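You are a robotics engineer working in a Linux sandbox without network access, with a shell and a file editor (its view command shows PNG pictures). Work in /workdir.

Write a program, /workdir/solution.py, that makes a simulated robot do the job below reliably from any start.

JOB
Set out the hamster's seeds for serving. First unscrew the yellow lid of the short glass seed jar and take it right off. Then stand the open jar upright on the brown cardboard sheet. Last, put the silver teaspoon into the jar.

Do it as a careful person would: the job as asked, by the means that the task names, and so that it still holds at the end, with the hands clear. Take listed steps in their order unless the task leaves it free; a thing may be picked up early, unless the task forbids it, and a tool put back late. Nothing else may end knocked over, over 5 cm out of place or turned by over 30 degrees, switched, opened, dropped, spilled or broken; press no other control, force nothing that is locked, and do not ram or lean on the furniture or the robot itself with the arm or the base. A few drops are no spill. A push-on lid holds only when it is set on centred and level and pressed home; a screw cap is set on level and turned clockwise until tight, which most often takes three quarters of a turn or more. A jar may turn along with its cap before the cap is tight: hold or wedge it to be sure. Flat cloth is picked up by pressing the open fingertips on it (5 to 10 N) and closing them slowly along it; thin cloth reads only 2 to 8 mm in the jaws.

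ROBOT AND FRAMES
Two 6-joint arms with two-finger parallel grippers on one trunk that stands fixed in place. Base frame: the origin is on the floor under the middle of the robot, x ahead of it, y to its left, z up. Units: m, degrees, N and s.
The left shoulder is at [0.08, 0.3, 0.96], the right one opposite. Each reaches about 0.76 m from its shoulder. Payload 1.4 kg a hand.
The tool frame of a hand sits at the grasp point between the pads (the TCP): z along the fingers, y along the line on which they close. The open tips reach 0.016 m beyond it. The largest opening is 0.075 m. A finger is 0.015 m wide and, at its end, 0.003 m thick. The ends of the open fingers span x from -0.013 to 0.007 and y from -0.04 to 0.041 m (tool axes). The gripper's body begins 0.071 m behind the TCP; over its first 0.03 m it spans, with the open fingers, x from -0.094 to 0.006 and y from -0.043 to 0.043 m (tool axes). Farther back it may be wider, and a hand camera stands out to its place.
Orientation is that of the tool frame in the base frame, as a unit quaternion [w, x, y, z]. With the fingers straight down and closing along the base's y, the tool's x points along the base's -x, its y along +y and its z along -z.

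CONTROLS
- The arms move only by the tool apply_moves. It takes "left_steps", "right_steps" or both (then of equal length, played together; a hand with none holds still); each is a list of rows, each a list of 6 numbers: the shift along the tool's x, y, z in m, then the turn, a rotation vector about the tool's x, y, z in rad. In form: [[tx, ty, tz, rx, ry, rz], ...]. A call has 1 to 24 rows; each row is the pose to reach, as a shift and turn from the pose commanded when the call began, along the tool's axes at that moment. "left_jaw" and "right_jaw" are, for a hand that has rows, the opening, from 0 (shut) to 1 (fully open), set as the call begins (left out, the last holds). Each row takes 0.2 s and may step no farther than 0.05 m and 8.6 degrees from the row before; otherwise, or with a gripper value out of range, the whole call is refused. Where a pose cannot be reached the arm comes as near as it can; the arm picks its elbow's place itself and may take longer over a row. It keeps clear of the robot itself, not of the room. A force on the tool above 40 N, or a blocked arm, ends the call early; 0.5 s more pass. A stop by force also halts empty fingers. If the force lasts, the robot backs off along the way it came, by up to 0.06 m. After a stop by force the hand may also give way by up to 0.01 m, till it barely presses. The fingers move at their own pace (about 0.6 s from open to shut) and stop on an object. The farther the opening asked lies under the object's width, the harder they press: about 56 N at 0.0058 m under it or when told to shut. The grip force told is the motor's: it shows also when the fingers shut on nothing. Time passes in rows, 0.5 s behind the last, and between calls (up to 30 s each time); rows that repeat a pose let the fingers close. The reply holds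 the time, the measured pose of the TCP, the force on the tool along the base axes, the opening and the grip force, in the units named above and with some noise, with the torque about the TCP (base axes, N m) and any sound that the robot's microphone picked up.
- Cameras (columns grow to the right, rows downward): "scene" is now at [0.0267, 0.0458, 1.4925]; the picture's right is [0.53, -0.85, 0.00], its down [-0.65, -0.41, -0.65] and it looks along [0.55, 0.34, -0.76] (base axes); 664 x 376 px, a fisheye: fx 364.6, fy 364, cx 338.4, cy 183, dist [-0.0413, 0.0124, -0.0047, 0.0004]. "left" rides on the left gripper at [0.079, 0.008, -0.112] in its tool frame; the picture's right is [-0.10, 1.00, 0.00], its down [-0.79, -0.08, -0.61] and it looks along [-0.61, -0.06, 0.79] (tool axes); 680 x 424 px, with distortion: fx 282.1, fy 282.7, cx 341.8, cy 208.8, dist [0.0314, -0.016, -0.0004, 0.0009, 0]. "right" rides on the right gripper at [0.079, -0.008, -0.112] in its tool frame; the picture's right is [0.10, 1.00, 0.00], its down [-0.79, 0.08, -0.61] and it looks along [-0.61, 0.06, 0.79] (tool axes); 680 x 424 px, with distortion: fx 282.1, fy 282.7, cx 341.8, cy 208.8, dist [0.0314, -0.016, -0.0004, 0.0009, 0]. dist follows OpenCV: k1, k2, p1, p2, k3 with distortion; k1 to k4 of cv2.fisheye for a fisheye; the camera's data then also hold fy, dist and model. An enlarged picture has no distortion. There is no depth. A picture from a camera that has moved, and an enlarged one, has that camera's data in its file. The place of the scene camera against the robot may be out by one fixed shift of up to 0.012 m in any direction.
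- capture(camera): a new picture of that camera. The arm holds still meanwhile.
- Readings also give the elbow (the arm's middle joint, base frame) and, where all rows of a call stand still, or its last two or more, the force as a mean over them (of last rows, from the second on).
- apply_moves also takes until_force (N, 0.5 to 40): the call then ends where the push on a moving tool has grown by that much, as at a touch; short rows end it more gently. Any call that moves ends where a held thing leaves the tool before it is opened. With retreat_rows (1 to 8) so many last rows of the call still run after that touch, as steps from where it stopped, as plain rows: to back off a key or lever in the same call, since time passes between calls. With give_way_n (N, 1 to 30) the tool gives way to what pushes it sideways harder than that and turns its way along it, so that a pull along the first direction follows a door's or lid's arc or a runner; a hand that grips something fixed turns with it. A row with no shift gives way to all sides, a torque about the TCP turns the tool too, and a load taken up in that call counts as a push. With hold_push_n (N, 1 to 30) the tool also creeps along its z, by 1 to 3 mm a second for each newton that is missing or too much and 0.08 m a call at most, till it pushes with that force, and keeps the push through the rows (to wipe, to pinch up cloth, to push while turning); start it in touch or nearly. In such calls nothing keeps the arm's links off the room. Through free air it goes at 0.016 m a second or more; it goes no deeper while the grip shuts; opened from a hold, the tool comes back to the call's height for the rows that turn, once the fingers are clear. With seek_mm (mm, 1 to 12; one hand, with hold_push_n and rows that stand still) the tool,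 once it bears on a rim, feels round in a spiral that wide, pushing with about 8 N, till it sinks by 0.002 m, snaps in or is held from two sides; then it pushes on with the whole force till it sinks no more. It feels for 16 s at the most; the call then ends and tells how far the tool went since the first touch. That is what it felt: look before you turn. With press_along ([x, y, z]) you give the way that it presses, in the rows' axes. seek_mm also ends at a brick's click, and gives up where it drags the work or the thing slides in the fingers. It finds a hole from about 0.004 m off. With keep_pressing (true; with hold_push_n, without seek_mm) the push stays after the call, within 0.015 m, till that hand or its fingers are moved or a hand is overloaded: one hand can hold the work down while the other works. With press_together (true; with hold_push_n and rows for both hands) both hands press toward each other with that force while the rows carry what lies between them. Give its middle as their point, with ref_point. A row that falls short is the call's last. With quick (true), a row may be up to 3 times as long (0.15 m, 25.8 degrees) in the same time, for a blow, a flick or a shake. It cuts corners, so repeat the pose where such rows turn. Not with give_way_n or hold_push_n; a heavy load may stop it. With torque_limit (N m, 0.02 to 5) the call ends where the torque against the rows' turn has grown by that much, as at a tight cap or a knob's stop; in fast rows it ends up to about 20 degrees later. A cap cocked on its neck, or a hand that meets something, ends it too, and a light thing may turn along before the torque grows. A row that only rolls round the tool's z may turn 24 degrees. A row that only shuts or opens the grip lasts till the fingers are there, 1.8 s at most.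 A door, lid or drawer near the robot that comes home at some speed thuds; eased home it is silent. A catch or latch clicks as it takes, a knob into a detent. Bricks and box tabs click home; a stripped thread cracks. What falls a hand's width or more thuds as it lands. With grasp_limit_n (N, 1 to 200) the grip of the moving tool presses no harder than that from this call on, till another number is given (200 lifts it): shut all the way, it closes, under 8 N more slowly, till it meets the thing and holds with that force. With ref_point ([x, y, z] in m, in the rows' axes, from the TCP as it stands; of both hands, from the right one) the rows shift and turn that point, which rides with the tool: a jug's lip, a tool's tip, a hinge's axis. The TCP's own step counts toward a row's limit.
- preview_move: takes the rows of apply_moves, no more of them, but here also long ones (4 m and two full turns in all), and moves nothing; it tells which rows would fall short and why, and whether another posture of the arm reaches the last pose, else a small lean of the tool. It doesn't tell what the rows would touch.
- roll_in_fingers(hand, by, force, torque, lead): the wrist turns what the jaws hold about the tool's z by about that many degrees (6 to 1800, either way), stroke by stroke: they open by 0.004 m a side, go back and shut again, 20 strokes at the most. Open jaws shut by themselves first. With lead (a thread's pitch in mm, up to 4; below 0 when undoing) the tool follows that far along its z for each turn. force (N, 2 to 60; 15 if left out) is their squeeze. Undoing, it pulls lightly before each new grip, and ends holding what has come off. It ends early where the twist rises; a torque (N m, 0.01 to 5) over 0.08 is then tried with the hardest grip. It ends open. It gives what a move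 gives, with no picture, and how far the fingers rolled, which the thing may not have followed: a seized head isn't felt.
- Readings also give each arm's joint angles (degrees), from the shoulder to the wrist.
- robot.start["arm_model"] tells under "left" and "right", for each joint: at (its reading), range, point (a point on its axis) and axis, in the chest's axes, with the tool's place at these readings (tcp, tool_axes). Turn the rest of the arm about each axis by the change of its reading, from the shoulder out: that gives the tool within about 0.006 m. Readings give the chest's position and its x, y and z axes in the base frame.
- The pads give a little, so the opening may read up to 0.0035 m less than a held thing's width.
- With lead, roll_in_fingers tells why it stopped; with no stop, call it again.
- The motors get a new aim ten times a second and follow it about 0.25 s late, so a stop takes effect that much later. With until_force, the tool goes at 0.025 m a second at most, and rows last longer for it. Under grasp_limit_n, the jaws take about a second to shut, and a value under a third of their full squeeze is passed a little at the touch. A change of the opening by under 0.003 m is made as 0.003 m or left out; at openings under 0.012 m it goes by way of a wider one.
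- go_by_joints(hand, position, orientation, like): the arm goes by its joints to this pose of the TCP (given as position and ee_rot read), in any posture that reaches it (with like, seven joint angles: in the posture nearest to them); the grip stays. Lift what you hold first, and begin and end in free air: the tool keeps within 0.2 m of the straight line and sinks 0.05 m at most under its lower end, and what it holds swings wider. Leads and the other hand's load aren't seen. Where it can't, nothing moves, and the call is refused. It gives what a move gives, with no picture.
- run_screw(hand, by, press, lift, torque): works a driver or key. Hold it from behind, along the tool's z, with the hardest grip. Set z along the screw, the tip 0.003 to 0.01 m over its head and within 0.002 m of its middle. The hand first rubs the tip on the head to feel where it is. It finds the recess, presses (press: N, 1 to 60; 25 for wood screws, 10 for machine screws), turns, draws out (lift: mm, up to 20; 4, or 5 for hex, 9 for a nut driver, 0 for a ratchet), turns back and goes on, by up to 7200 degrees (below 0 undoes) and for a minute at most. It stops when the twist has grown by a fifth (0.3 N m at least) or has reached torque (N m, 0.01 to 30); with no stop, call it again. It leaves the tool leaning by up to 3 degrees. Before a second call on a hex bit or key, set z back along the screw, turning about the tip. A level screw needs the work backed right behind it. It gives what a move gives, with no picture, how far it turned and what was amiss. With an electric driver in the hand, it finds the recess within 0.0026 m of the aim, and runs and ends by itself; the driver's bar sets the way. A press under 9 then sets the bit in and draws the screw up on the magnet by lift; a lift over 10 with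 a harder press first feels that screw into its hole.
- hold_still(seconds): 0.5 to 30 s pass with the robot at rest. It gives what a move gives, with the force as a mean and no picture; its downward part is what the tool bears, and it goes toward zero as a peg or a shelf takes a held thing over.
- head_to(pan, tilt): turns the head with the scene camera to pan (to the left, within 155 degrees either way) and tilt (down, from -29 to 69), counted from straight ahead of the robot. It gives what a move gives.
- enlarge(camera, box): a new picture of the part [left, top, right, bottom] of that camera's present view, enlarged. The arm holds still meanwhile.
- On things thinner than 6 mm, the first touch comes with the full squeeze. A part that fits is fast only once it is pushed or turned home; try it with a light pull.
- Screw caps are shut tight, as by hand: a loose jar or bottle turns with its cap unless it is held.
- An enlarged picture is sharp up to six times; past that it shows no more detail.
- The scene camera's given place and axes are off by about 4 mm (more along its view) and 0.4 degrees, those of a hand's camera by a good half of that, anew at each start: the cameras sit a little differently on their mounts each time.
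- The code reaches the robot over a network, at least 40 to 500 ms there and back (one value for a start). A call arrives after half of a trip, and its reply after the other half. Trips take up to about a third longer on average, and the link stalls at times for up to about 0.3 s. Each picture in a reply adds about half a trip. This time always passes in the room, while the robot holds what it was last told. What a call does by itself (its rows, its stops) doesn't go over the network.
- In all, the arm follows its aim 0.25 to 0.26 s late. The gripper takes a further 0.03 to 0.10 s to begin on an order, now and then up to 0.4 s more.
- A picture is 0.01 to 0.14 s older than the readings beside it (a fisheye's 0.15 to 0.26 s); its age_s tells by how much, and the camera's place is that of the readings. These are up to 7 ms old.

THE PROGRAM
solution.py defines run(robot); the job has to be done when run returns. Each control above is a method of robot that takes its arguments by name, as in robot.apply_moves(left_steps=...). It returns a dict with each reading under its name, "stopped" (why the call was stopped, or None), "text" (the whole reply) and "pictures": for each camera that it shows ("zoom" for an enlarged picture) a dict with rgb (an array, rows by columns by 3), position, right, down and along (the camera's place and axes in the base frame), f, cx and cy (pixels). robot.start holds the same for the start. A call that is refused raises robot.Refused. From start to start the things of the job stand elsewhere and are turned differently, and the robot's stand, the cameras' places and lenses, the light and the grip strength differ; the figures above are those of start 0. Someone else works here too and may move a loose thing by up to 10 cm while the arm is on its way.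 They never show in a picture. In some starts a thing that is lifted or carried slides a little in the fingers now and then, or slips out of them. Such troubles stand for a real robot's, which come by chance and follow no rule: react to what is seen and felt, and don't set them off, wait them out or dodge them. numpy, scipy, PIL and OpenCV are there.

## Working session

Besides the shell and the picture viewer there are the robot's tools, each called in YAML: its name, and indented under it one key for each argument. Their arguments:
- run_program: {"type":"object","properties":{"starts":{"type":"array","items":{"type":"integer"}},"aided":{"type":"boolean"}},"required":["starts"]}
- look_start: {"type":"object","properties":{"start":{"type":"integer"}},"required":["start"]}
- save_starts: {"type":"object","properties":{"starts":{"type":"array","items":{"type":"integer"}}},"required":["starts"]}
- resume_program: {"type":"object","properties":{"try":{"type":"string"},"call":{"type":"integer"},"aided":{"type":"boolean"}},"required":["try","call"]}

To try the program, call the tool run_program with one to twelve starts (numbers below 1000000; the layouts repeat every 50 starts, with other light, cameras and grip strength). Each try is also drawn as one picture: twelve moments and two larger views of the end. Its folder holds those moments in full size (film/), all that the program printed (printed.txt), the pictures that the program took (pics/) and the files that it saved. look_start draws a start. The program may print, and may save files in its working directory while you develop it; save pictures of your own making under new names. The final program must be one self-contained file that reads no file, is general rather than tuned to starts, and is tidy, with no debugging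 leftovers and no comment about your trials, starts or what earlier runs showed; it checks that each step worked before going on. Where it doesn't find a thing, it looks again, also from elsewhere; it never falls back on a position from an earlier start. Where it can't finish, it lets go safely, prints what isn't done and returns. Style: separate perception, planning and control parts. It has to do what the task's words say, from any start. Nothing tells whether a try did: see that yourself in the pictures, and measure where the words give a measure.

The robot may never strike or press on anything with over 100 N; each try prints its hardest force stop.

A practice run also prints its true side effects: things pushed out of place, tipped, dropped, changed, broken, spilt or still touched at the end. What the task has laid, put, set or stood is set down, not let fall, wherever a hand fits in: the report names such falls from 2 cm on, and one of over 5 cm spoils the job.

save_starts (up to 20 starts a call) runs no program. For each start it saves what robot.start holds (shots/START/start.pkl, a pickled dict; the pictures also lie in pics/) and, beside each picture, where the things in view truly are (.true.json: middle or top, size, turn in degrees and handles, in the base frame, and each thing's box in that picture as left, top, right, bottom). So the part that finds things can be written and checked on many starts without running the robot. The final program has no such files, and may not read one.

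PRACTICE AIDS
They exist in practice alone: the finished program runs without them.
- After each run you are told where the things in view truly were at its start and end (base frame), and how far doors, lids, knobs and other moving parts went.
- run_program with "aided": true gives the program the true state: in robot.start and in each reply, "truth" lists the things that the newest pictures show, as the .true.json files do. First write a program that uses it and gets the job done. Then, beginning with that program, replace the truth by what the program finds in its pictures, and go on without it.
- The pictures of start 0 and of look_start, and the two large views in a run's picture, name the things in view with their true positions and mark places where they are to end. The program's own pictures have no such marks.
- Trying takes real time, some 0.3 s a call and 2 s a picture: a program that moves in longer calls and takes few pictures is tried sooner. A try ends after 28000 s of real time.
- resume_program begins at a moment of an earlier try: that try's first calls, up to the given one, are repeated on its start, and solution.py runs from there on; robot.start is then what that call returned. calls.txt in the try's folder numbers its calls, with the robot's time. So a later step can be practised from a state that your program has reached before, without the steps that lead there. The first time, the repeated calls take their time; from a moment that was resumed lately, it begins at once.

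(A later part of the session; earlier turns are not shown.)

View /tmp/m.jpg

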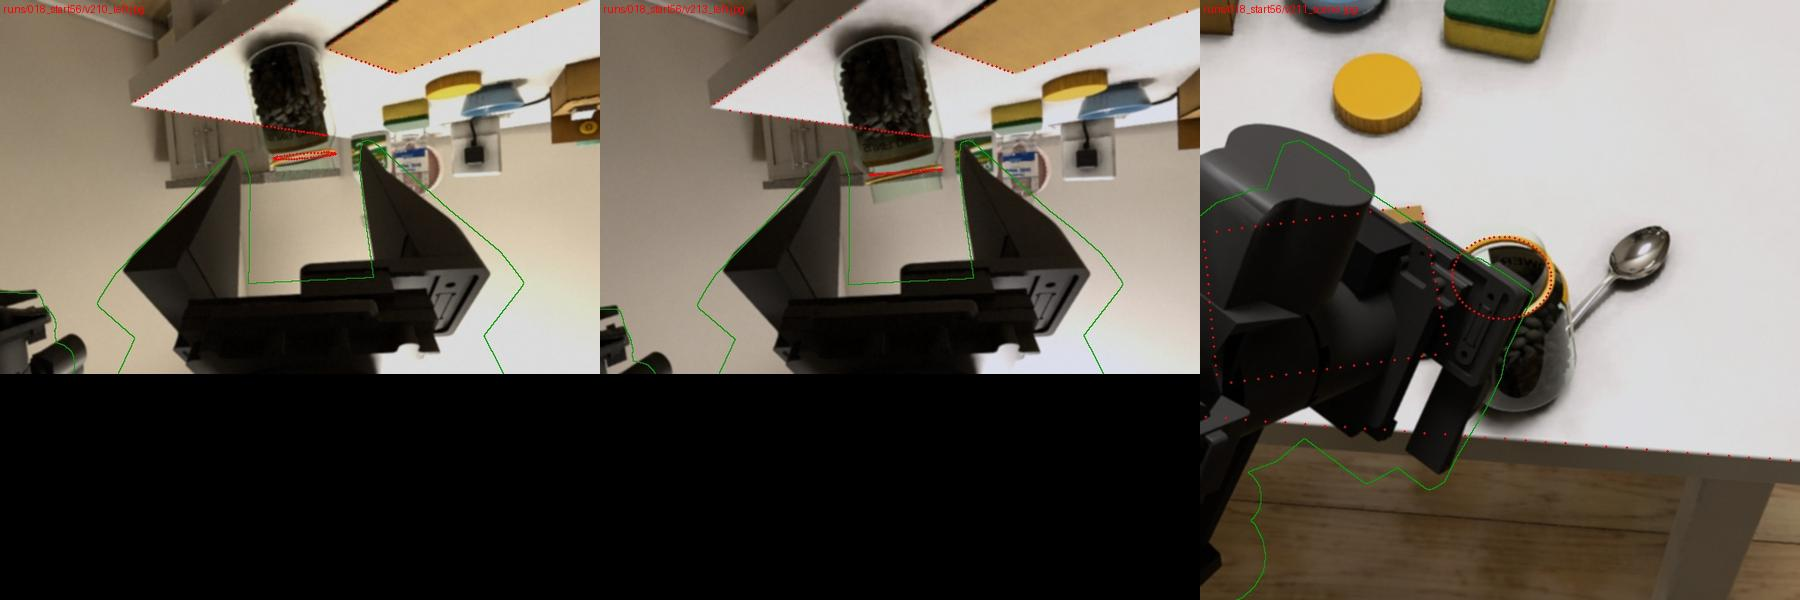

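run_program:
  starts: [56,58,59,60,61,62,63,64,65,66,67,68]
  aided: true

```text
start 56: the program ran to its end; ended at 356 s after 210 calls; force stops 0; side effects: none; picture: runs/020_start56/film.png
truly, at the start (base frame, m): seed jar middle [0.62, -0.109, 0.799], turned 13.0 degrees; cardboard offcut middle [0.508, 0.114, 0.752], turned 104.0 degrees; teaspoon middle [0.5, -0.054, 0.757], turned -59.0 degrees; seed jar lid middle [0.62, -0.109, 0.844], turned 13.0 degrees; direction lever middle [0.754, 0.261, 0.814], turned to -24.0 degrees (shut -24.0, open 24.0); speed dial middle [0.762, 0.313, 0.802], turned to 0.0 degrees (shut -120.0, open 120.0); belt switch middle [0.762, 0.368, 0.798], turned to -11.0 degrees (shut -11.0, open 11.0); lantern switch middle [0.762, 0.22, 0.798], turned to -11.0 degrees (shut -11.0, open 11.0); water dish middle [0.75, 0.13, 0.765], turned -90.0 degrees; lap reset button middle [0.814, 0.234, 0.814], slid to -0.0 (shut 0.0, open 0.002)
truly, at the end (base frame, m): seed jar middle [0.508, 0.112, 0.803], turned 27.0 degrees; cardboard offcut middle [0.508, 0.114, 0.752], turned 104.0 degrees; teaspoon middle [0.508, 0.102, 0.825], turned 99.0 degrees
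truly, parts that move: direction lever turns from -24 (shut) to 24 (open) degrees: -24 at the start, -24 to -24 on the way, -24 at the end; speed dial turns from -120 (shut) to 120 (open) degrees: 0 at the start, 0 to 0 on the way, 0 at the end; belt switch turns from -11 (shut) to 11 (open) degrees: -11 at the start, -11 to -11 on the way, -11 at the end; lantern switch turns from -11 (shut) to 11 (open) degrees: -11 at the start, -11 to -11 on the way, -11 at the end; lap reset button slides from 0 (shut) to 2 (open) mm: -0 at the start, -0 to -0 on the way, -0 at the end; spray bottle trigger turns from 0 (shut) to 20 (open) degrees: -0 at the start, -0 to -0 on the way, -0 at the end
Done: the open jar stands on the cardboard sheet with the teaspoon in it.

start 58: the program ran to its end; ended at 421 s after 255 calls; force stops 0; side effects: none; picture: runs/020_start58/film.png
truly, at the start (base frame, m): seed jar middle [0.655, -0.148, 0.799], turned -116.0 degrees; cardboard offcut middle [0.56, 0.091, 0.752], turned -141.0 degrees; teaspoon middle [0.519, -0.08, 0.757], turned -45.0 degrees; seed jar lid middle [0.655, -0.148, 0.844], turned -116.0 degrees; direction lever middle [0.754, 0.261, 0.814], turned to -24.0 degrees (shut -24.0, open 24.0); speed dial middle [0.762, 0.313, 0.802], turned to 0.0 degrees (shut -120.0, open 120.0); belt switch middle [0.762, 0.368, 0.798], turned to -11.0 degrees (shut -11.0, open 11.0); lantern switch middle [0.762, 0.22, 0.798], turned to -11.0 degrees (shut -11.0, open 11.0); water dish middle [0.75, 0.13, 0.765], turned -90.0 degrees; lap reset button middle [0.814, 0.234, 0.814], slid to -0.0 (shut 0.0, open 0.002)
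truly, at the end (base frame, m): seed jar middle [0.564, 0.093, 0.803], turned -92.0 degrees; cardboard offcut middle [0.56, 0.091, 0.752], turned -141.0 degrees; teaspoon middle [0.557, 0.091, 0.827], turned 67.0 degrees
truly, parts that move: direction lever turns from -24 (shut) to 24 (open) degrees: -24 at the start, -24 to -24 on the way, -24 at the end; speed dial turns from -120 (shut) to 120 (open) degrees: 0 at the start, 0 to 0 on the way, 0 at the end; belt switch turns from -11 (shut) to 11 (open) degrees: -11 at the start, -11 to -11 on the way, -11 at the end; lantern switch turns from -11 (shut) to 11 (open) degrees: -11 at the start, -11 to -11 on the way, -11 at the end; lap reset button slides from 0 (shut) to 2 (open) mm: -0 at the start, -0 to -0 on the way, -0 at the end; spray bottle trigger turns from 0 (shut) to 20 (open) degrees: -0 at the start, -0 to -0 on the way, -0 at the end
Starting over, as the jar is not where it was.
Starting over, as the jar is not where it was.
Starting over, as the jar slipped out of the left hand.
Starting over, as the left hand missed the spoon.
Done: the open jar stands on the cardboard sheet with the teaspoon in it.

start 59: the program ran to its end; ended at 244 s after 145 calls; force stops 0; side effects: none; picture: runs/020_start59/film.png
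truly, at the start (base frame, m): seed jar middle [0.524, -0.132, 0.799], turned 173.0 degrees; cardboard offcut middle [0.467, 0.171, 0.752], turned 64.0 degrees; teaspoon middle [0.483, 0.02, 0.757], turned -137.0 degrees; seed jar lid middle [0.524, -0.132, 0.844], turned 173.0 degrees; direction lever middle [0.704, 0.261, 0.814], turned to -24.0 degrees (shut -24.0, open 24.0); speed dial middle [0.712, 0.313, 0.802], turned to 0.0 degrees (shut -120.0, open 120.0); lantern switch middle [0.712, 0.22, 0.798], turned to -11.0 degrees (shut -11.0, open 11.0); water dish middle [0.7, 0.13, 0.765], turned -90.0 degrees; lap reset button middle [0.764, 0.234, 0.814], slid to -0.0 (shut 0.0, open 0.002); sponge middle [0.7, 0.02, 0.766]
truly, at the end (base frame, m): seed jar middle [0.472, 0.17, 0.803], turned -168.0 degrees; cardboard offcut middle [0.467, 0.171, 0.752], turned 64.0 degrees; teaspoon middle [0.475, 0.162, 0.827], turned 100.0 degrees
truly, parts that move: direction lever turns from -24 (shut) to 24 (open) degrees: -24 at the start, -24 to -24 on the way, -24 at the end; speed dial turns from -120 (shut) to 120 (open) degrees: 0 at the start, 0 to 0 on the way, 0 at the end; lantern switch turns from -11 (shut) to 11 (open) degrees: -11 at the start, -11 to -11 on the way, -11 at the end; lap reset button slides from 0 (shut) to 2 (open) mm: -0 at the start, -0 to -0 on the way, -0 at the end; spray bottle trigger turns from 0 (shut) to 20 (open) degrees: -0 at the start, -0 to -0 on the way, -0 at the end; belt switch turns from -11 (shut) to 11 (open) degrees: -11 at the start, -11 to -11 on the way, -11 at the end
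Done: the open jar stands on the cardboard sheet with the teaspoon in it.

start 60: the program ran to its end; ended at 311 s after 191 calls; force stops 0; side effects: none; picture: runs/020_start60/film.png
truly, at the start (base frame, m): seed jar middle [0.617, -0.085, 0.799], turned -78.0 degrees; cardboard offcut middle [0.455, 0.163, 0.752], turned 20.0 degrees; teaspoon middle [0.408, -0.047, 0.757], turned -99.0 degrees; seed jar lid middle [0.617, -0.085, 0.844], turned -78.0 degrees; speed dial middle [0.712, 0.313, 0.802], turned to 0.0 degrees (shut -120.0, open 120.0); lantern switch middle [0.712, 0.22, 0.798], turned to -11.0 degrees (shut -11.0, open 11.0); water dish middle [0.7, 0.13, 0.765], turned -90.0 degrees; lap reset button middle [0.764, 0.234, 0.814], slid to -0.0 (shut 0.0, open 0.002); sponge middle [0.7, 0.02, 0.766]
truly, at the end (base frame, m): seed jar middle [0.456, 0.163, 0.803], turned -49.0 degrees; cardboard offcut middle [0.455, 0.163, 0.752], turned 20.0 degrees; teaspoon middle [0.456, 0.173, 0.827], turned -97.0 degrees
truly, parts that move: speed dial turns from -120 (shut) to 120 (open) degrees: 0 at the start, 0 to 0 on the way, 0 at the end; lantern switch turns from -11 (shut) to 11 (open) degrees: -11 at the start, -11 to -11 on the way, -11 at the end; lap reset button slides from 0 (shut) to 2 (open) mm: -0 at the start, -0 to -0 on the way, -0 at the end; spray bottle trigger turns from 0 (shut) to 20 (open) degrees: -0 at the start, -0 to -0 on the way, -0 at the end; direction lever turns from -24 (shut) to 24 (open) degrees: -24 at the start, -24 to -24 on the way, -24 at the end; belt switch turns from -11 (shut) to 11 (open) degrees: -11 at the start, -11 to -11 on the way, -11 at the end
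Done: the open jar stands on the cardboard sheet with the teaspoon in it.

start 61: the program ran to its end; ended at 288 s after 166 calls; force stops 0; side effects: none; picture: runs/020_start61/film.png
truly, at the start (base frame, m): seed jar middle [0.487, -0.029, 0.799], turned -83.0 degrees; cardboard offcut middle [0.432, 0.252, 0.752], turned -5.0 degrees; teaspoon middle [0.476, 0.056, 0.757], turned 16.0 degrees; seed jar lid middle [0.487, -0.029, 0.844], turned -83.0 degrees; direction lever middle [0.704, 0.311, 0.814], turned to -24.0 degrees (shut -24.0, open 24.0); lantern switch middle [0.712, 0.27, 0.798], turned to -11.0 degrees (shut -11.0, open 11.0); speed dial middle [0.712, 0.363, 0.802], turned to 0.0 degrees (shut -120.0, open 120.0); belt switch middle [0.712, 0.418, 0.798], turned to -11.0 degrees (shut -11.0, open 11.0); water dish middle [0.7, 0.18, 0.765], turned -90.0 degrees; lap reset button middle [0.764, 0.284, 0.814], slid to -0.0 (shut 0.0, open 0.002); sponge middle [0.7, 0.07, 0.766]
truly, at the end (base frame, m): seed jar middle [0.439, 0.251, 0.803], turned -53.0 degrees; cardboard offcut middle [0.432, 0.252, 0.752], turned -5.0 degrees; teaspoon middle [0.438, 0.241, 0.827], turned 93.0 degrees
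truly, parts that move: direction lever turns from -24 (shut) to 24 (open) degrees: -24 at the start, -24 to -24 on the way, -24 at the end; lantern switch turns from -11 (shut) to 11 (open) degrees: -11 at the start, -11 to -11 on the way, -11 at the end; speed dial turns from -120 (shut) to 120 (open) degrees: 0 at the start, 0 to 0 on the way, 0 at the end; belt switch turns from -11 (shut) to 11 (open) degrees: -11 at the start, -11 to -11 on the way, -11 at the end; lap reset button slides from 0 (shut) to 2 (open) mm: -0 at the start, -0 to -0 on the way, -0 at the end
Done: the open jar stands on the cardboard sheet with the teaspoon in it.

start 62: the program ran to its end; ended at 282 s after 173 calls; force stops 0; side effects: none; picture: runs/020_start62/film.png
truly, at the start (base frame, m): seed jar middle [0.574, -0.046, 0.799], turned -92.0 degrees; cardboard offcut middle [0.482, 0.267, 0.752], turned 82.0 degrees; teaspoon middle [0.495, 0.092, 0.757], turned -169.0 degrees; seed jar lid middle [0.574, -0.046, 0.844], turned -92.0 degrees; lantern switch middle [0.712, 0.27, 0.798], turned to -11.0 degrees (shut -11.0, open 11.0); speed dial middle [0.712, 0.363, 0.802], turned to 0.0 degrees (shut -120.0, open 120.0); water dish middle [0.7, 0.18, 0.765], turned -90.0 degrees; sponge middle [0.7, 0.07, 0.766]
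truly, at the end (base frame, m): seed jar middle [0.487, 0.267, 0.803], turned -48.0 degrees; cardboard offcut middle [0.482, 0.267, 0.752], turned 82.0 degrees; teaspoon middle [0.489, 0.258, 0.828], turned 115.0 degrees
truly, parts that move: lantern switch turns from -11 (shut) to 11 (open) degrees: -11 at the start, -11 to -11 on the way, -11 at the end; speed dial turns from -120 (shut) to 120 (open) degrees: 0 at the start, 0 to 0 on the way, 0 at the end; direction lever turns from -24 (shut) to 24 (open) degrees: -24 at the start, -24 to -24 on the way, -24 at the end; lap reset button slides from 0 (shut) to 2 (open) mm: -0 at the start, -0 to -0 on the way, -0 at the end; belt switch turns from -11 (shut) to 11 (open) degrees: -11 at the start, -11 to -11 on the way, -11 at the end
Done: the open jar stands on the cardboard sheet with the teaspoon in it.

start 63: the program ran to its end; ended at 351 s after 178 calls; force stops 0; side effects: none; picture: runs/020_start63/film.png
truly, at the start (base frame, m): seed jar middle [0.493, -0.2, 0.799], turned 130.0 degrees; cardboard offcut middle [0.54, 0.168, 0.752], turned -160.0 degrees; teaspoon middle [0.406, 0.018, 0.757], turned -113.0 degrees; seed jar lid middle [0.493, -0.2, 0.844], turned 130.0 degrees; belt switch middle [0.712, 0.318, 0.798], turned to -11.0 degrees (shut -11.0, open 11.0); speed dial middle [0.712, 0.263, 0.802], turned to 0.0 degrees (shut -120.0, open 120.0); direction lever middle [0.704, 0.211, 0.814], turned to -24.0 degrees (shut -24.0, open 24.0); lantern switch middle [0.712, 0.17, 0.798], turned to -11.0 degrees (shut -11.0, open 11.0); lap reset button middle [0.764, 0.184, 0.814], slid to -0.0 (shut 0.0, open 0.002); water dish middle [0.7, 0.08, 0.765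], turned -90.0 degrees; sponge middle [0.7, -0.03, 0.766]
truly, at the end (base frame, m): seed jar middle [0.542, 0.164, 0.803], turned 164.0 degrees; cardboard offcut middle [0.54, 0.168, 0.752], turned -160.0 degrees; teaspoon middle [0.536, 0.157, 0.829], turned 67.0 degrees; seed jar lid middle [0.423, 0.272, 0.757], turned 119.0 degrees
truly, parts that move: belt switch turns from -11 (shut) to 11 (open) degrees: -11 at the start, -11 to -11 on the way, -11 at the end; speed dial turns from -120 (shut) to 120 (open) degrees: 0 at the start, 0 to 0 on the way, 0 at the end; direction lever turns from -24 (shut) to 24 (open) degrees: -24 at the start, -24 to -24 on the way, -24 at the end; lantern switch turns from -11 (shut) to 11 (open) degrees: -11 at the start, -11 to -11 on the way, -11 at the end; lap reset button slides from 0 (shut) to 2 (open) mm: -0 at the start, -0 to -0 on the way, -0 at the end; spray bottle trigger turns from 0 (shut) to 20 (open) degrees: -0 at the start, -0 to -0 on the way, -0 at the end
Starting over, as the spoon is not where it was.
Done: the open jar stands on the cardboard sheet with the teaspoon in it.

start 64: the program ran to its end; ended at 452 s after 231 calls; force stops 0; side effects: none; picture: runs/020_start64/film.png
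truly, at the start (base frame, m): seed jar middle [0.537, -0.095, 0.799], turned -6.0 degrees; cardboard offcut middle [0.459, 0.119, 0.752], turned -30.0 degrees; teaspoon middle [0.431, -0.132, 0.757], turned 63.0 degrees; seed jar lid middle [0.537, -0.095, 0.844], turned -6.0 degrees; direction lever middle [0.654, 0.261, 0.814], turned to -24.0 degrees (shut -24.0, open 24.0); speed dial middle [0.662, 0.313, 0.802], turned to 0.0 degrees (shut -120.0, open 120.0); belt switch middle [0.662, 0.368, 0.798], turned to -11.0 degrees (shut -11.0, open 11.0); lantern switch middle [0.662, 0.22, 0.798], turned to -11.0 degrees (shut -11.0, open 11.0); water dish middle [0.65, 0.13, 0.765], turned -90.0 degrees; sponge middle [0.65, 0.02, 0.766]; dusting brush middle [0.83, 0.302, 0.831], turned -91.0 degrees; brush pot middle [0.83, 0.32, 0.793], turned -90.0 degrees
truly, at the end (base frame, m): seed jar middle [0.46, 0.121, 0.803], turned 29.0 degrees; cardboard offcut middle [0.459, 0.119, 0.752], turned -30.0 degrees; teaspoon middle [0.457, 0.13, 0.827], turned -67.0 degrees; belt switch middle [0.662, 0.368, 0.798], turned to -11.0 degrees (shut -11.0, open 11.0); seed jar lid middle [0.356, -0.024, 0.757], turned -65.0 degrees; speed dial middle [0.662, 0.313, 0.802], turned to 0.0 degrees (shut -120.0, open 120.0); direction lever middle [0.654, 0.261, 0.814], turned to -24.0 degrees (shut -24.0, open 24.0)
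truly, parts that move: direction lever turns from -24 (shut) to 24 (open) degrees: -24 at the start, -24 to -24 on the way, -24 at the end; speed dial turns from -120 (shut) to 120 (open) degrees: 0 at the start, 0 to 0 on the way, 0 at the end; belt switch turns from -11 (shut) to 11 (open) degrees: -11 at the start, -11 to -11 on the way, -11 at the end; lantern switch turns from -11 (shut) to 11 (open) degrees: -11 at the start, -11 to -11 on the way, -11 at the end; spray bottle trigger turns from 0 (shut) to 20 (open) degrees: -0 at the start, -0 to -0 on the way, -0 at the end; lap reset button slides from 0 (shut) to 2 (open) mm: -0 at the start, -0 to -0 on the way, -0 at the end
Starting over, as the right arm was stopped: stopped in row 7 (right hand): the held thing left the tool; the commanded pose is now the measured one.
Starting over, as the spoon slipped out of the right hand.
Done: the open jar stands on the cardboard sheet with the teaspoon in it.

start 65: the program ran to its end; ended at 424 s after 241 calls; force stops 0; side effects: offcut was pushed out of place; picture: runs/020_start65/film.png
truly, at the start (base frame, m): seed jar middle [0.599, -0.177, 0.799], turned 97.0 degrees; cardboard offcut middle [0.434, 0.099, 0.752], turned 146.0 degrees; teaspoon middle [0.474, -0.098, 0.757], turned -154.0 degrees; seed jar lid middle [0.599, -0.177, 0.844], turned 97.0 degrees; belt switch middle [0.712, 0.318, 0.798], turned to -11.0 degrees (shut -11.0, open 11.0); speed dial middle [0.712, 0.263, 0.802], turned to 0.0 degrees (shut -120.0, open 120.0); direction lever middle [0.704, 0.211, 0.814], turned to -24.0 degrees (shut -24.0, open 24.0); lantern switch middle [0.712, 0.17, 0.798], turned to -11.0 degrees (shut -11.0, open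 11.0); lap reset button middle [0.764, 0.184, 0.814], slid to -0.0 (shut 0.0, open 0.002); water dish middle [0.7, 0.08, 0.765], turned -90.0 degrees; sponge middle [0.7, -0.03, 0.766]
truly, at the end (base frame, m): seed jar middle [0.439, 0.185, 0.803], turned 126.0 degrees; cardboard offcut middle [0.438, 0.184, 0.752], turned 162.0 degrees; teaspoon middle [0.444, 0.193, 0.826], turned -114.0 degrees
truly, parts that move: belt switch turns from -11 (shut) to 11 (open) degrees: -11 at the start, -11 to -11 on the way, -11 at the end; speed dial turns from -120 (shut) to 120 (open) degrees: 0 at the start, 0 to 0 on the way, 0 at the end; direction lever turns from -24 (shut) to 24 (open) degrees: -24 at the start, -24 to -24 on the way, -24 at the end; lantern switch turns from -11 (shut) to 11 (open) degrees: -11 at the start, -11 to -11 on the way, -11 at the end; lap reset button slides from 0 (shut) to 2 (open) mm: -0 at the start, -0 to -0 on the way, -0 at the end; spray bottle trigger turns from 0 (shut) to 20 (open) degrees: -0 at the start, -0 to -0 on the way, -0 at the end
Starting over, as the jar slipped out of the right hand.
Done: the open jar stands on the cardboard sheet with the teaspoon in it.

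start 66: the program ran to its end; ended at 282 s after 176 calls; force stops 0; side effects: none; picture: runs/020_start66/film.png
truly, at the start (base frame, m): seed jar middle [0.551, -0.1, 0.799], turned -124.0 degrees; cardboard offcut middle [0.491, 0.156, 0.752], turned -7.0 degrees; teaspoon middle [0.471, -0.012, 0.757], turned -6.0 degrees; seed jar lid middle [0.551, -0.1, 0.844], turned -124.0 degrees; lantern switch middle [0.662, 0.27, 0.798], turned to -11.0 degrees (shut -11.0, open 11.0); speed dial middle [0.662, 0.363, 0.802], turned to 0.0 degrees (shut -120.0, open 120.0); water dish middle [0.65, 0.18, 0.765], turned -90.0 degrees; sponge middle [0.65, 0.07, 0.766]; dusting brush middle [0.83, 0.352, 0.831], turned -91.0 degrees; brush pot middle [0.83, 0.37, 0.793], turned -90.0 degrees
truly, at the end (base frame, m): seed jar middle [0.493, 0.154, 0.803], turned -104.0 degrees; cardboard offcut middle [0.491, 0.156, 0.752], turned -7.0 degrees; teaspoon middle [0.492, 0.144, 0.828], turned 96.0 degrees; seed jar lid middle [0.436, -0.1, 0.757], turned 156.0 degrees; belt switch middle [0.662, 0.418, 0.798], turned to -11.0 degrees (shut -11.0, open 11.0); direction lever middle [0.654, 0.311, 0.814], turned to -24.0 degrees (shut -24.0, open 24.0); speed dial middle [0.662, 0.363, 0.802], turned to 0.0 degrees (shut -120.0, open 120.0); lantern switch middle [0.662, 0.27, 0.798], turned to -11.0 degrees (shut -11.0, open 11.0)
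truly, parts that move: lantern switch turns from -11 (shut) to 11 (open) degrees: -11 at the start, -11 to -11 on the way, -11 at the end; speed dial turns from -120 (shut) to 120 (open) degrees: 0 at the start, 0 to 0 on the way, 0 at the end; belt switch turns from -11 (shut) to 11 (open) degrees: -11 at the start, -11 to -11 on the way, -11 at the end; direction lever turns from -24 (shut) to 24 (open) degrees: -24 at the start, -24 to -24 on the way, -24 at the end; spray bottle trigger turns from 0 (shut) to 20 (open) degrees: -0 at the start, -0 to -0 on the way, -0 at the end; lap reset button slides from 0 (shut) to 2 (open) mm: -0 at the start, -0 to -0 on the way, -0 at the end
Starting over, as the left arm was stopped: stopped in row 2 (left hand): the held thing left the tool; the commanded pose is now the measured one.
Done: the open jar stands on the cardboard sheet with the teaspoon in it.

start 67: the program ran to its end; ended at 551 s after 278 calls; force stops 0; side effects: none; picture: runs/020_start67/film.png
truly, at the start (base frame, m): seed jar middle [0.521, -0.203, 0.799], turned -161.0 degrees; cardboard offcut middle [0.498, 0.196, 0.752], turned -39.0 degrees; teaspoon middle [0.377, 0.02, 0.757], turned 104.0 degrees; seed jar lid middle [0.521, -0.203, 0.844], turned -161.0 degrees; belt switch middle [0.662, 0.318, 0.798], turned to -11.0 degrees (shut -11.0, open 11.0); speed dial middle [0.662, 0.263, 0.802], turned to 0.0 degrees (shut -120.0, open 120.0); direction lever middle [0.654, 0.211, 0.814], turned to -24.0 degrees (shut -24.0, open 24.0); lantern switch middle [0.662, 0.17, 0.798], turned to -11.0 degrees (shut -11.0, open 11.0); lap reset button middle [0.714, 0.184, 0.814], slid to -0.0 (shut 0.0, open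 0.002); water dish middle [0.65, 0.08, 0.765], turned -90.0 degrees; sponge middle [0.65, -0.03, 0.766]; cardboard mini crate middle [0.704, 0.58, 0.763], turned -54.0 degrees; dusting brush middle [0.83, 0.252, 0.831], turned -91.0 degrees
truly, at the end (base frame, m): seed jar middle [0.499, 0.195, 0.803], turned -122.0 degrees; cardboard offcut middle [0.499, 0.196, 0.752], turned -39.0 degrees; teaspoon middle [0.507, 0.197, 0.827], turned 87.0 degrees; seed jar lid middle [0.38, -0.162, 0.757], turned 153.0 degrees; belt switch middle [0.662, 0.318, 0.798], turned to -11.0 degrees (shut -11.0, open 11.0)
truly, parts that move: belt switch turns from -11 (shut) to 11 (open) degrees: -11 at the start, -11 to -11 on the way, -11 at the end; speed dial turns from -120 (shut) to 120 (open) degrees: 0 at the start, 0 to 0 on the way, 0 at the end; direction lever turns from -24 (shut) to 24 (open) degrees: -24 at the start, -24 to -24 on the way, -24 at the end; lantern switch turns from -11 (shut) to 11 (open) degrees: -11 at the start, -11 to -11 on the way, -11 at the end; lap reset button slides from 0 (shut) to 2 (open) mm: -0 at the start, -0 to -0 on the way, -0 at the end; spray bottle trigger turns from 0 (shut) to 20 (open) degrees: -0 at the start, -0 to -0 on the way, -0 at the end
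Starting over, as the spoon is not where it was.
Starting over, as the spoon slipped out of the right hand.
Done: the open jar stands on the cardboard sheet with the teaspoon in it.

start 68: the program ran to its end; ended at 372 s after 235 calls; force stops 0; side effects: none; picture: runs/020_start68/film.png
truly, at the start (base frame, m): seed jar middle [0.586, -0.041, 0.799], turned -92.0 degrees; cardboard offcut middle [0.472, 0.167, 0.752], turned -172.0 degrees; teaspoon middle [0.474, -0.147, 0.757], turned 67.0 degrees; direction lever middle [0.704, 0.261, 0.814], turned to -24.0 degrees (shut -24.0, open 24.0); seed jar lid middle [0.586, -0.041, 0.844], turned -92.0 degrees; speed dial middle [0.712, 0.313, 0.802], turned to 0.0 degrees (shut -120.0, open 120.0); belt switch middle [0.712, 0.368, 0.798], turned to -11.0 degrees (shut -11.0, open 11.0); lantern switch middle [0.712, 0.22, 0.798], turned to -11.0 degrees (shut -11.0, open 11.0); water dish middle [0.7, 0.13, 0.765], turned -90.0 degrees; lap reset button middle [0.764, 0.234, 0.814], slid to -0.0 (shut 0.0, open 0.002); sponge middle [0.7, 0.02, 0.766]
truly, at the end (base frame, m): seed jar middle [0.473, 0.169, 0.803], turned -58.0 degrees; cardboard offcut middle [0.472, 0.167, 0.752], turned -172.0 degrees; teaspoon middle [0.471, 0.158, 0.828], turned 79.0 degrees
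truly, parts that move: direction lever turns from -24 (shut) to 24 (open) degrees: -24 at the start, -24 to -24 on the way, -24 at the end; speed dial turns from -120 (shut) to 120 (open) degrees: 0 at the start, 0 to 0 on the way, 0 at the end; belt switch turns from -11 (shut) to 11 (open) degrees: -11 at the start, -11 to -11 on the way, -11 at the end; lantern switch turns from -11 (shut) to 11 (open) degrees: -11 at the start, -11 to -11 on the way, -11 at the end; lap reset button slides from 0 (shut) to 2 (open) mm: -0 at the start, -0 to -0 on the way, -0 at the end; spray bottle trigger turns from 0 (shut) to 20 (open) degrees: -0 at the start, -0 to -0 on the way, -0 at the end
Starting over, as the jar slipped out of the right hand.
Done: the open jar stands on the cardboard sheet with the teaspoon in it.
```

```bash
cd /workdir; ls runs | tail -30; wc -l src/*; cut -c1-220 runs/020_start65/log.txt | grep -n -E '==|!!|note|plan at' | head -60
```

```text
016_start24
017_start19
017_start20
017_start24
017_start25
017_start26
017_start27
017_start28
017_start29
018_start25
018_start52
018_start53
018_start54
018_start55
018_start56
018_start57
018_start70
019_start53
020_start56
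020_start58
020_start59
020_start60
020_start61
020_start62
020_start63
020_start64
020_start65
020_start66
020_start67
020_start68
  212 src/a_geometry.py
  164 src/b_model.py
  444 src/c_perception.py
  405 src/d_planning.py
  161 src/e_control.py
  470 src/f_job.py
 1856 total
1:== withdraw
4:== survey
6:note jar [606 -186] y0 score 0.94 err[7 -9] y97
7:note sheet [441 93] y144 score 0.88 err[7 -6] y146
10:note spoon [474 -104] y205 score 0.95 err[0 -6] y-154
12:== open_jar
13:   plan at [602 -183] inland [229 83] None
14:   plan at [610 -205] inland [236 61] None
15:   plan at [623 -192] inland [249 74] None
16:   plan at [585 -205] inland [211 61] None
17:   plan at [598 -192] inland [224 74] None
18:   plan at [635 -205] inland [261 61] None
19:   plan at [648 -192] inland [274 74] None
20:   plan at [560 -205] inland [186 61] None
21:   plan at [573 -192] inland [199 74] None
22:   plan at [660 -205] inland [286 61] None
23:   plan at [673 -192] inland [299 74] None
24:   plan at [535 -205] inland [161 61] None
25:   plan at [548 -192] inland [174 74] (76, 22, -80, -45)
26:   plan at [685 -205] inland [311 61] None
27:   plan at [698 -192] inland [324 74] None
28:   plan at [510 -205] inland [136 61] (72, 22, -90, -50)
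29:   plan at [523 -192] inland [149 74] (72, 22, -85, -50)
30:   plan at [485 -205] inland [111 61] (68, 22, -95, -55)
31:   plan at [498 -192] inland [124 74] (72, 22, -95, -50)
32:   plan at [460 -205] inland [86 61] (68, 30, -95, -50)
33:   plan at [473 -192] inland [99 74] (72, 22, -100, -50)
34:   plan at [435 -204] inland [61 61] (68, 22, -110, -55)
35:   plan at [448 -192] inland [74 74] (68, 30, -100, -50)
36:   plan at [435 -54] inland [61 211] None
37:   plan at [448 -42] inland [74 224] None
38:== move_jar
39:== approach ('right', np.float64(12.164), 35, np.float64(0.055))
66:note jar [467 -201] y0 score 1.00 err[-3 -2] y98
67:== release
70:== withdraw
72:== survey
73:note jar [466 -202] y0 score 0.95 err[-4 -3] y98
74:note sheet [432 96] y144 score 0.89 err[-2 -3] y146
77:note spoon [468 -100] y205 score 0.93 err[-6 -2] y-154
79:== open_jar
80:   plan at [466 -201] inland [99 60] (64, 22, -100, -55)
81:== approach ('right', 64, 6, np.float64(0.026))
94:== approach ('left', np.float64(-77.5), 22, np.float64(0.099))
105:== unscrew
159:== lay_down
168:== release
171:note lid [538 9] y68 score 1.00 err[3 -1] y72
172:== release
175:== withdraw
178:== survey
179:note jar [464 -192] y0 score 0.99 err[-4 1] y97
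180:note sheet [432 99] y144 score 0.88 err[-2 0] y146
183:note lid [536 8] y0 score 0.94 err[1 -2] y72
184:note spoon [468 -98] y205 score 0.93 err[-6 0] y-154
186:== move_jar
187:== approach ('right', np.float64(14.768), 35, np.float64(0.055))
203:note jar [459 1] y0 score 1.00 err[15 22] y98
204:!! move_jar the jar slipped out of the right hand
205:== withdraw
```

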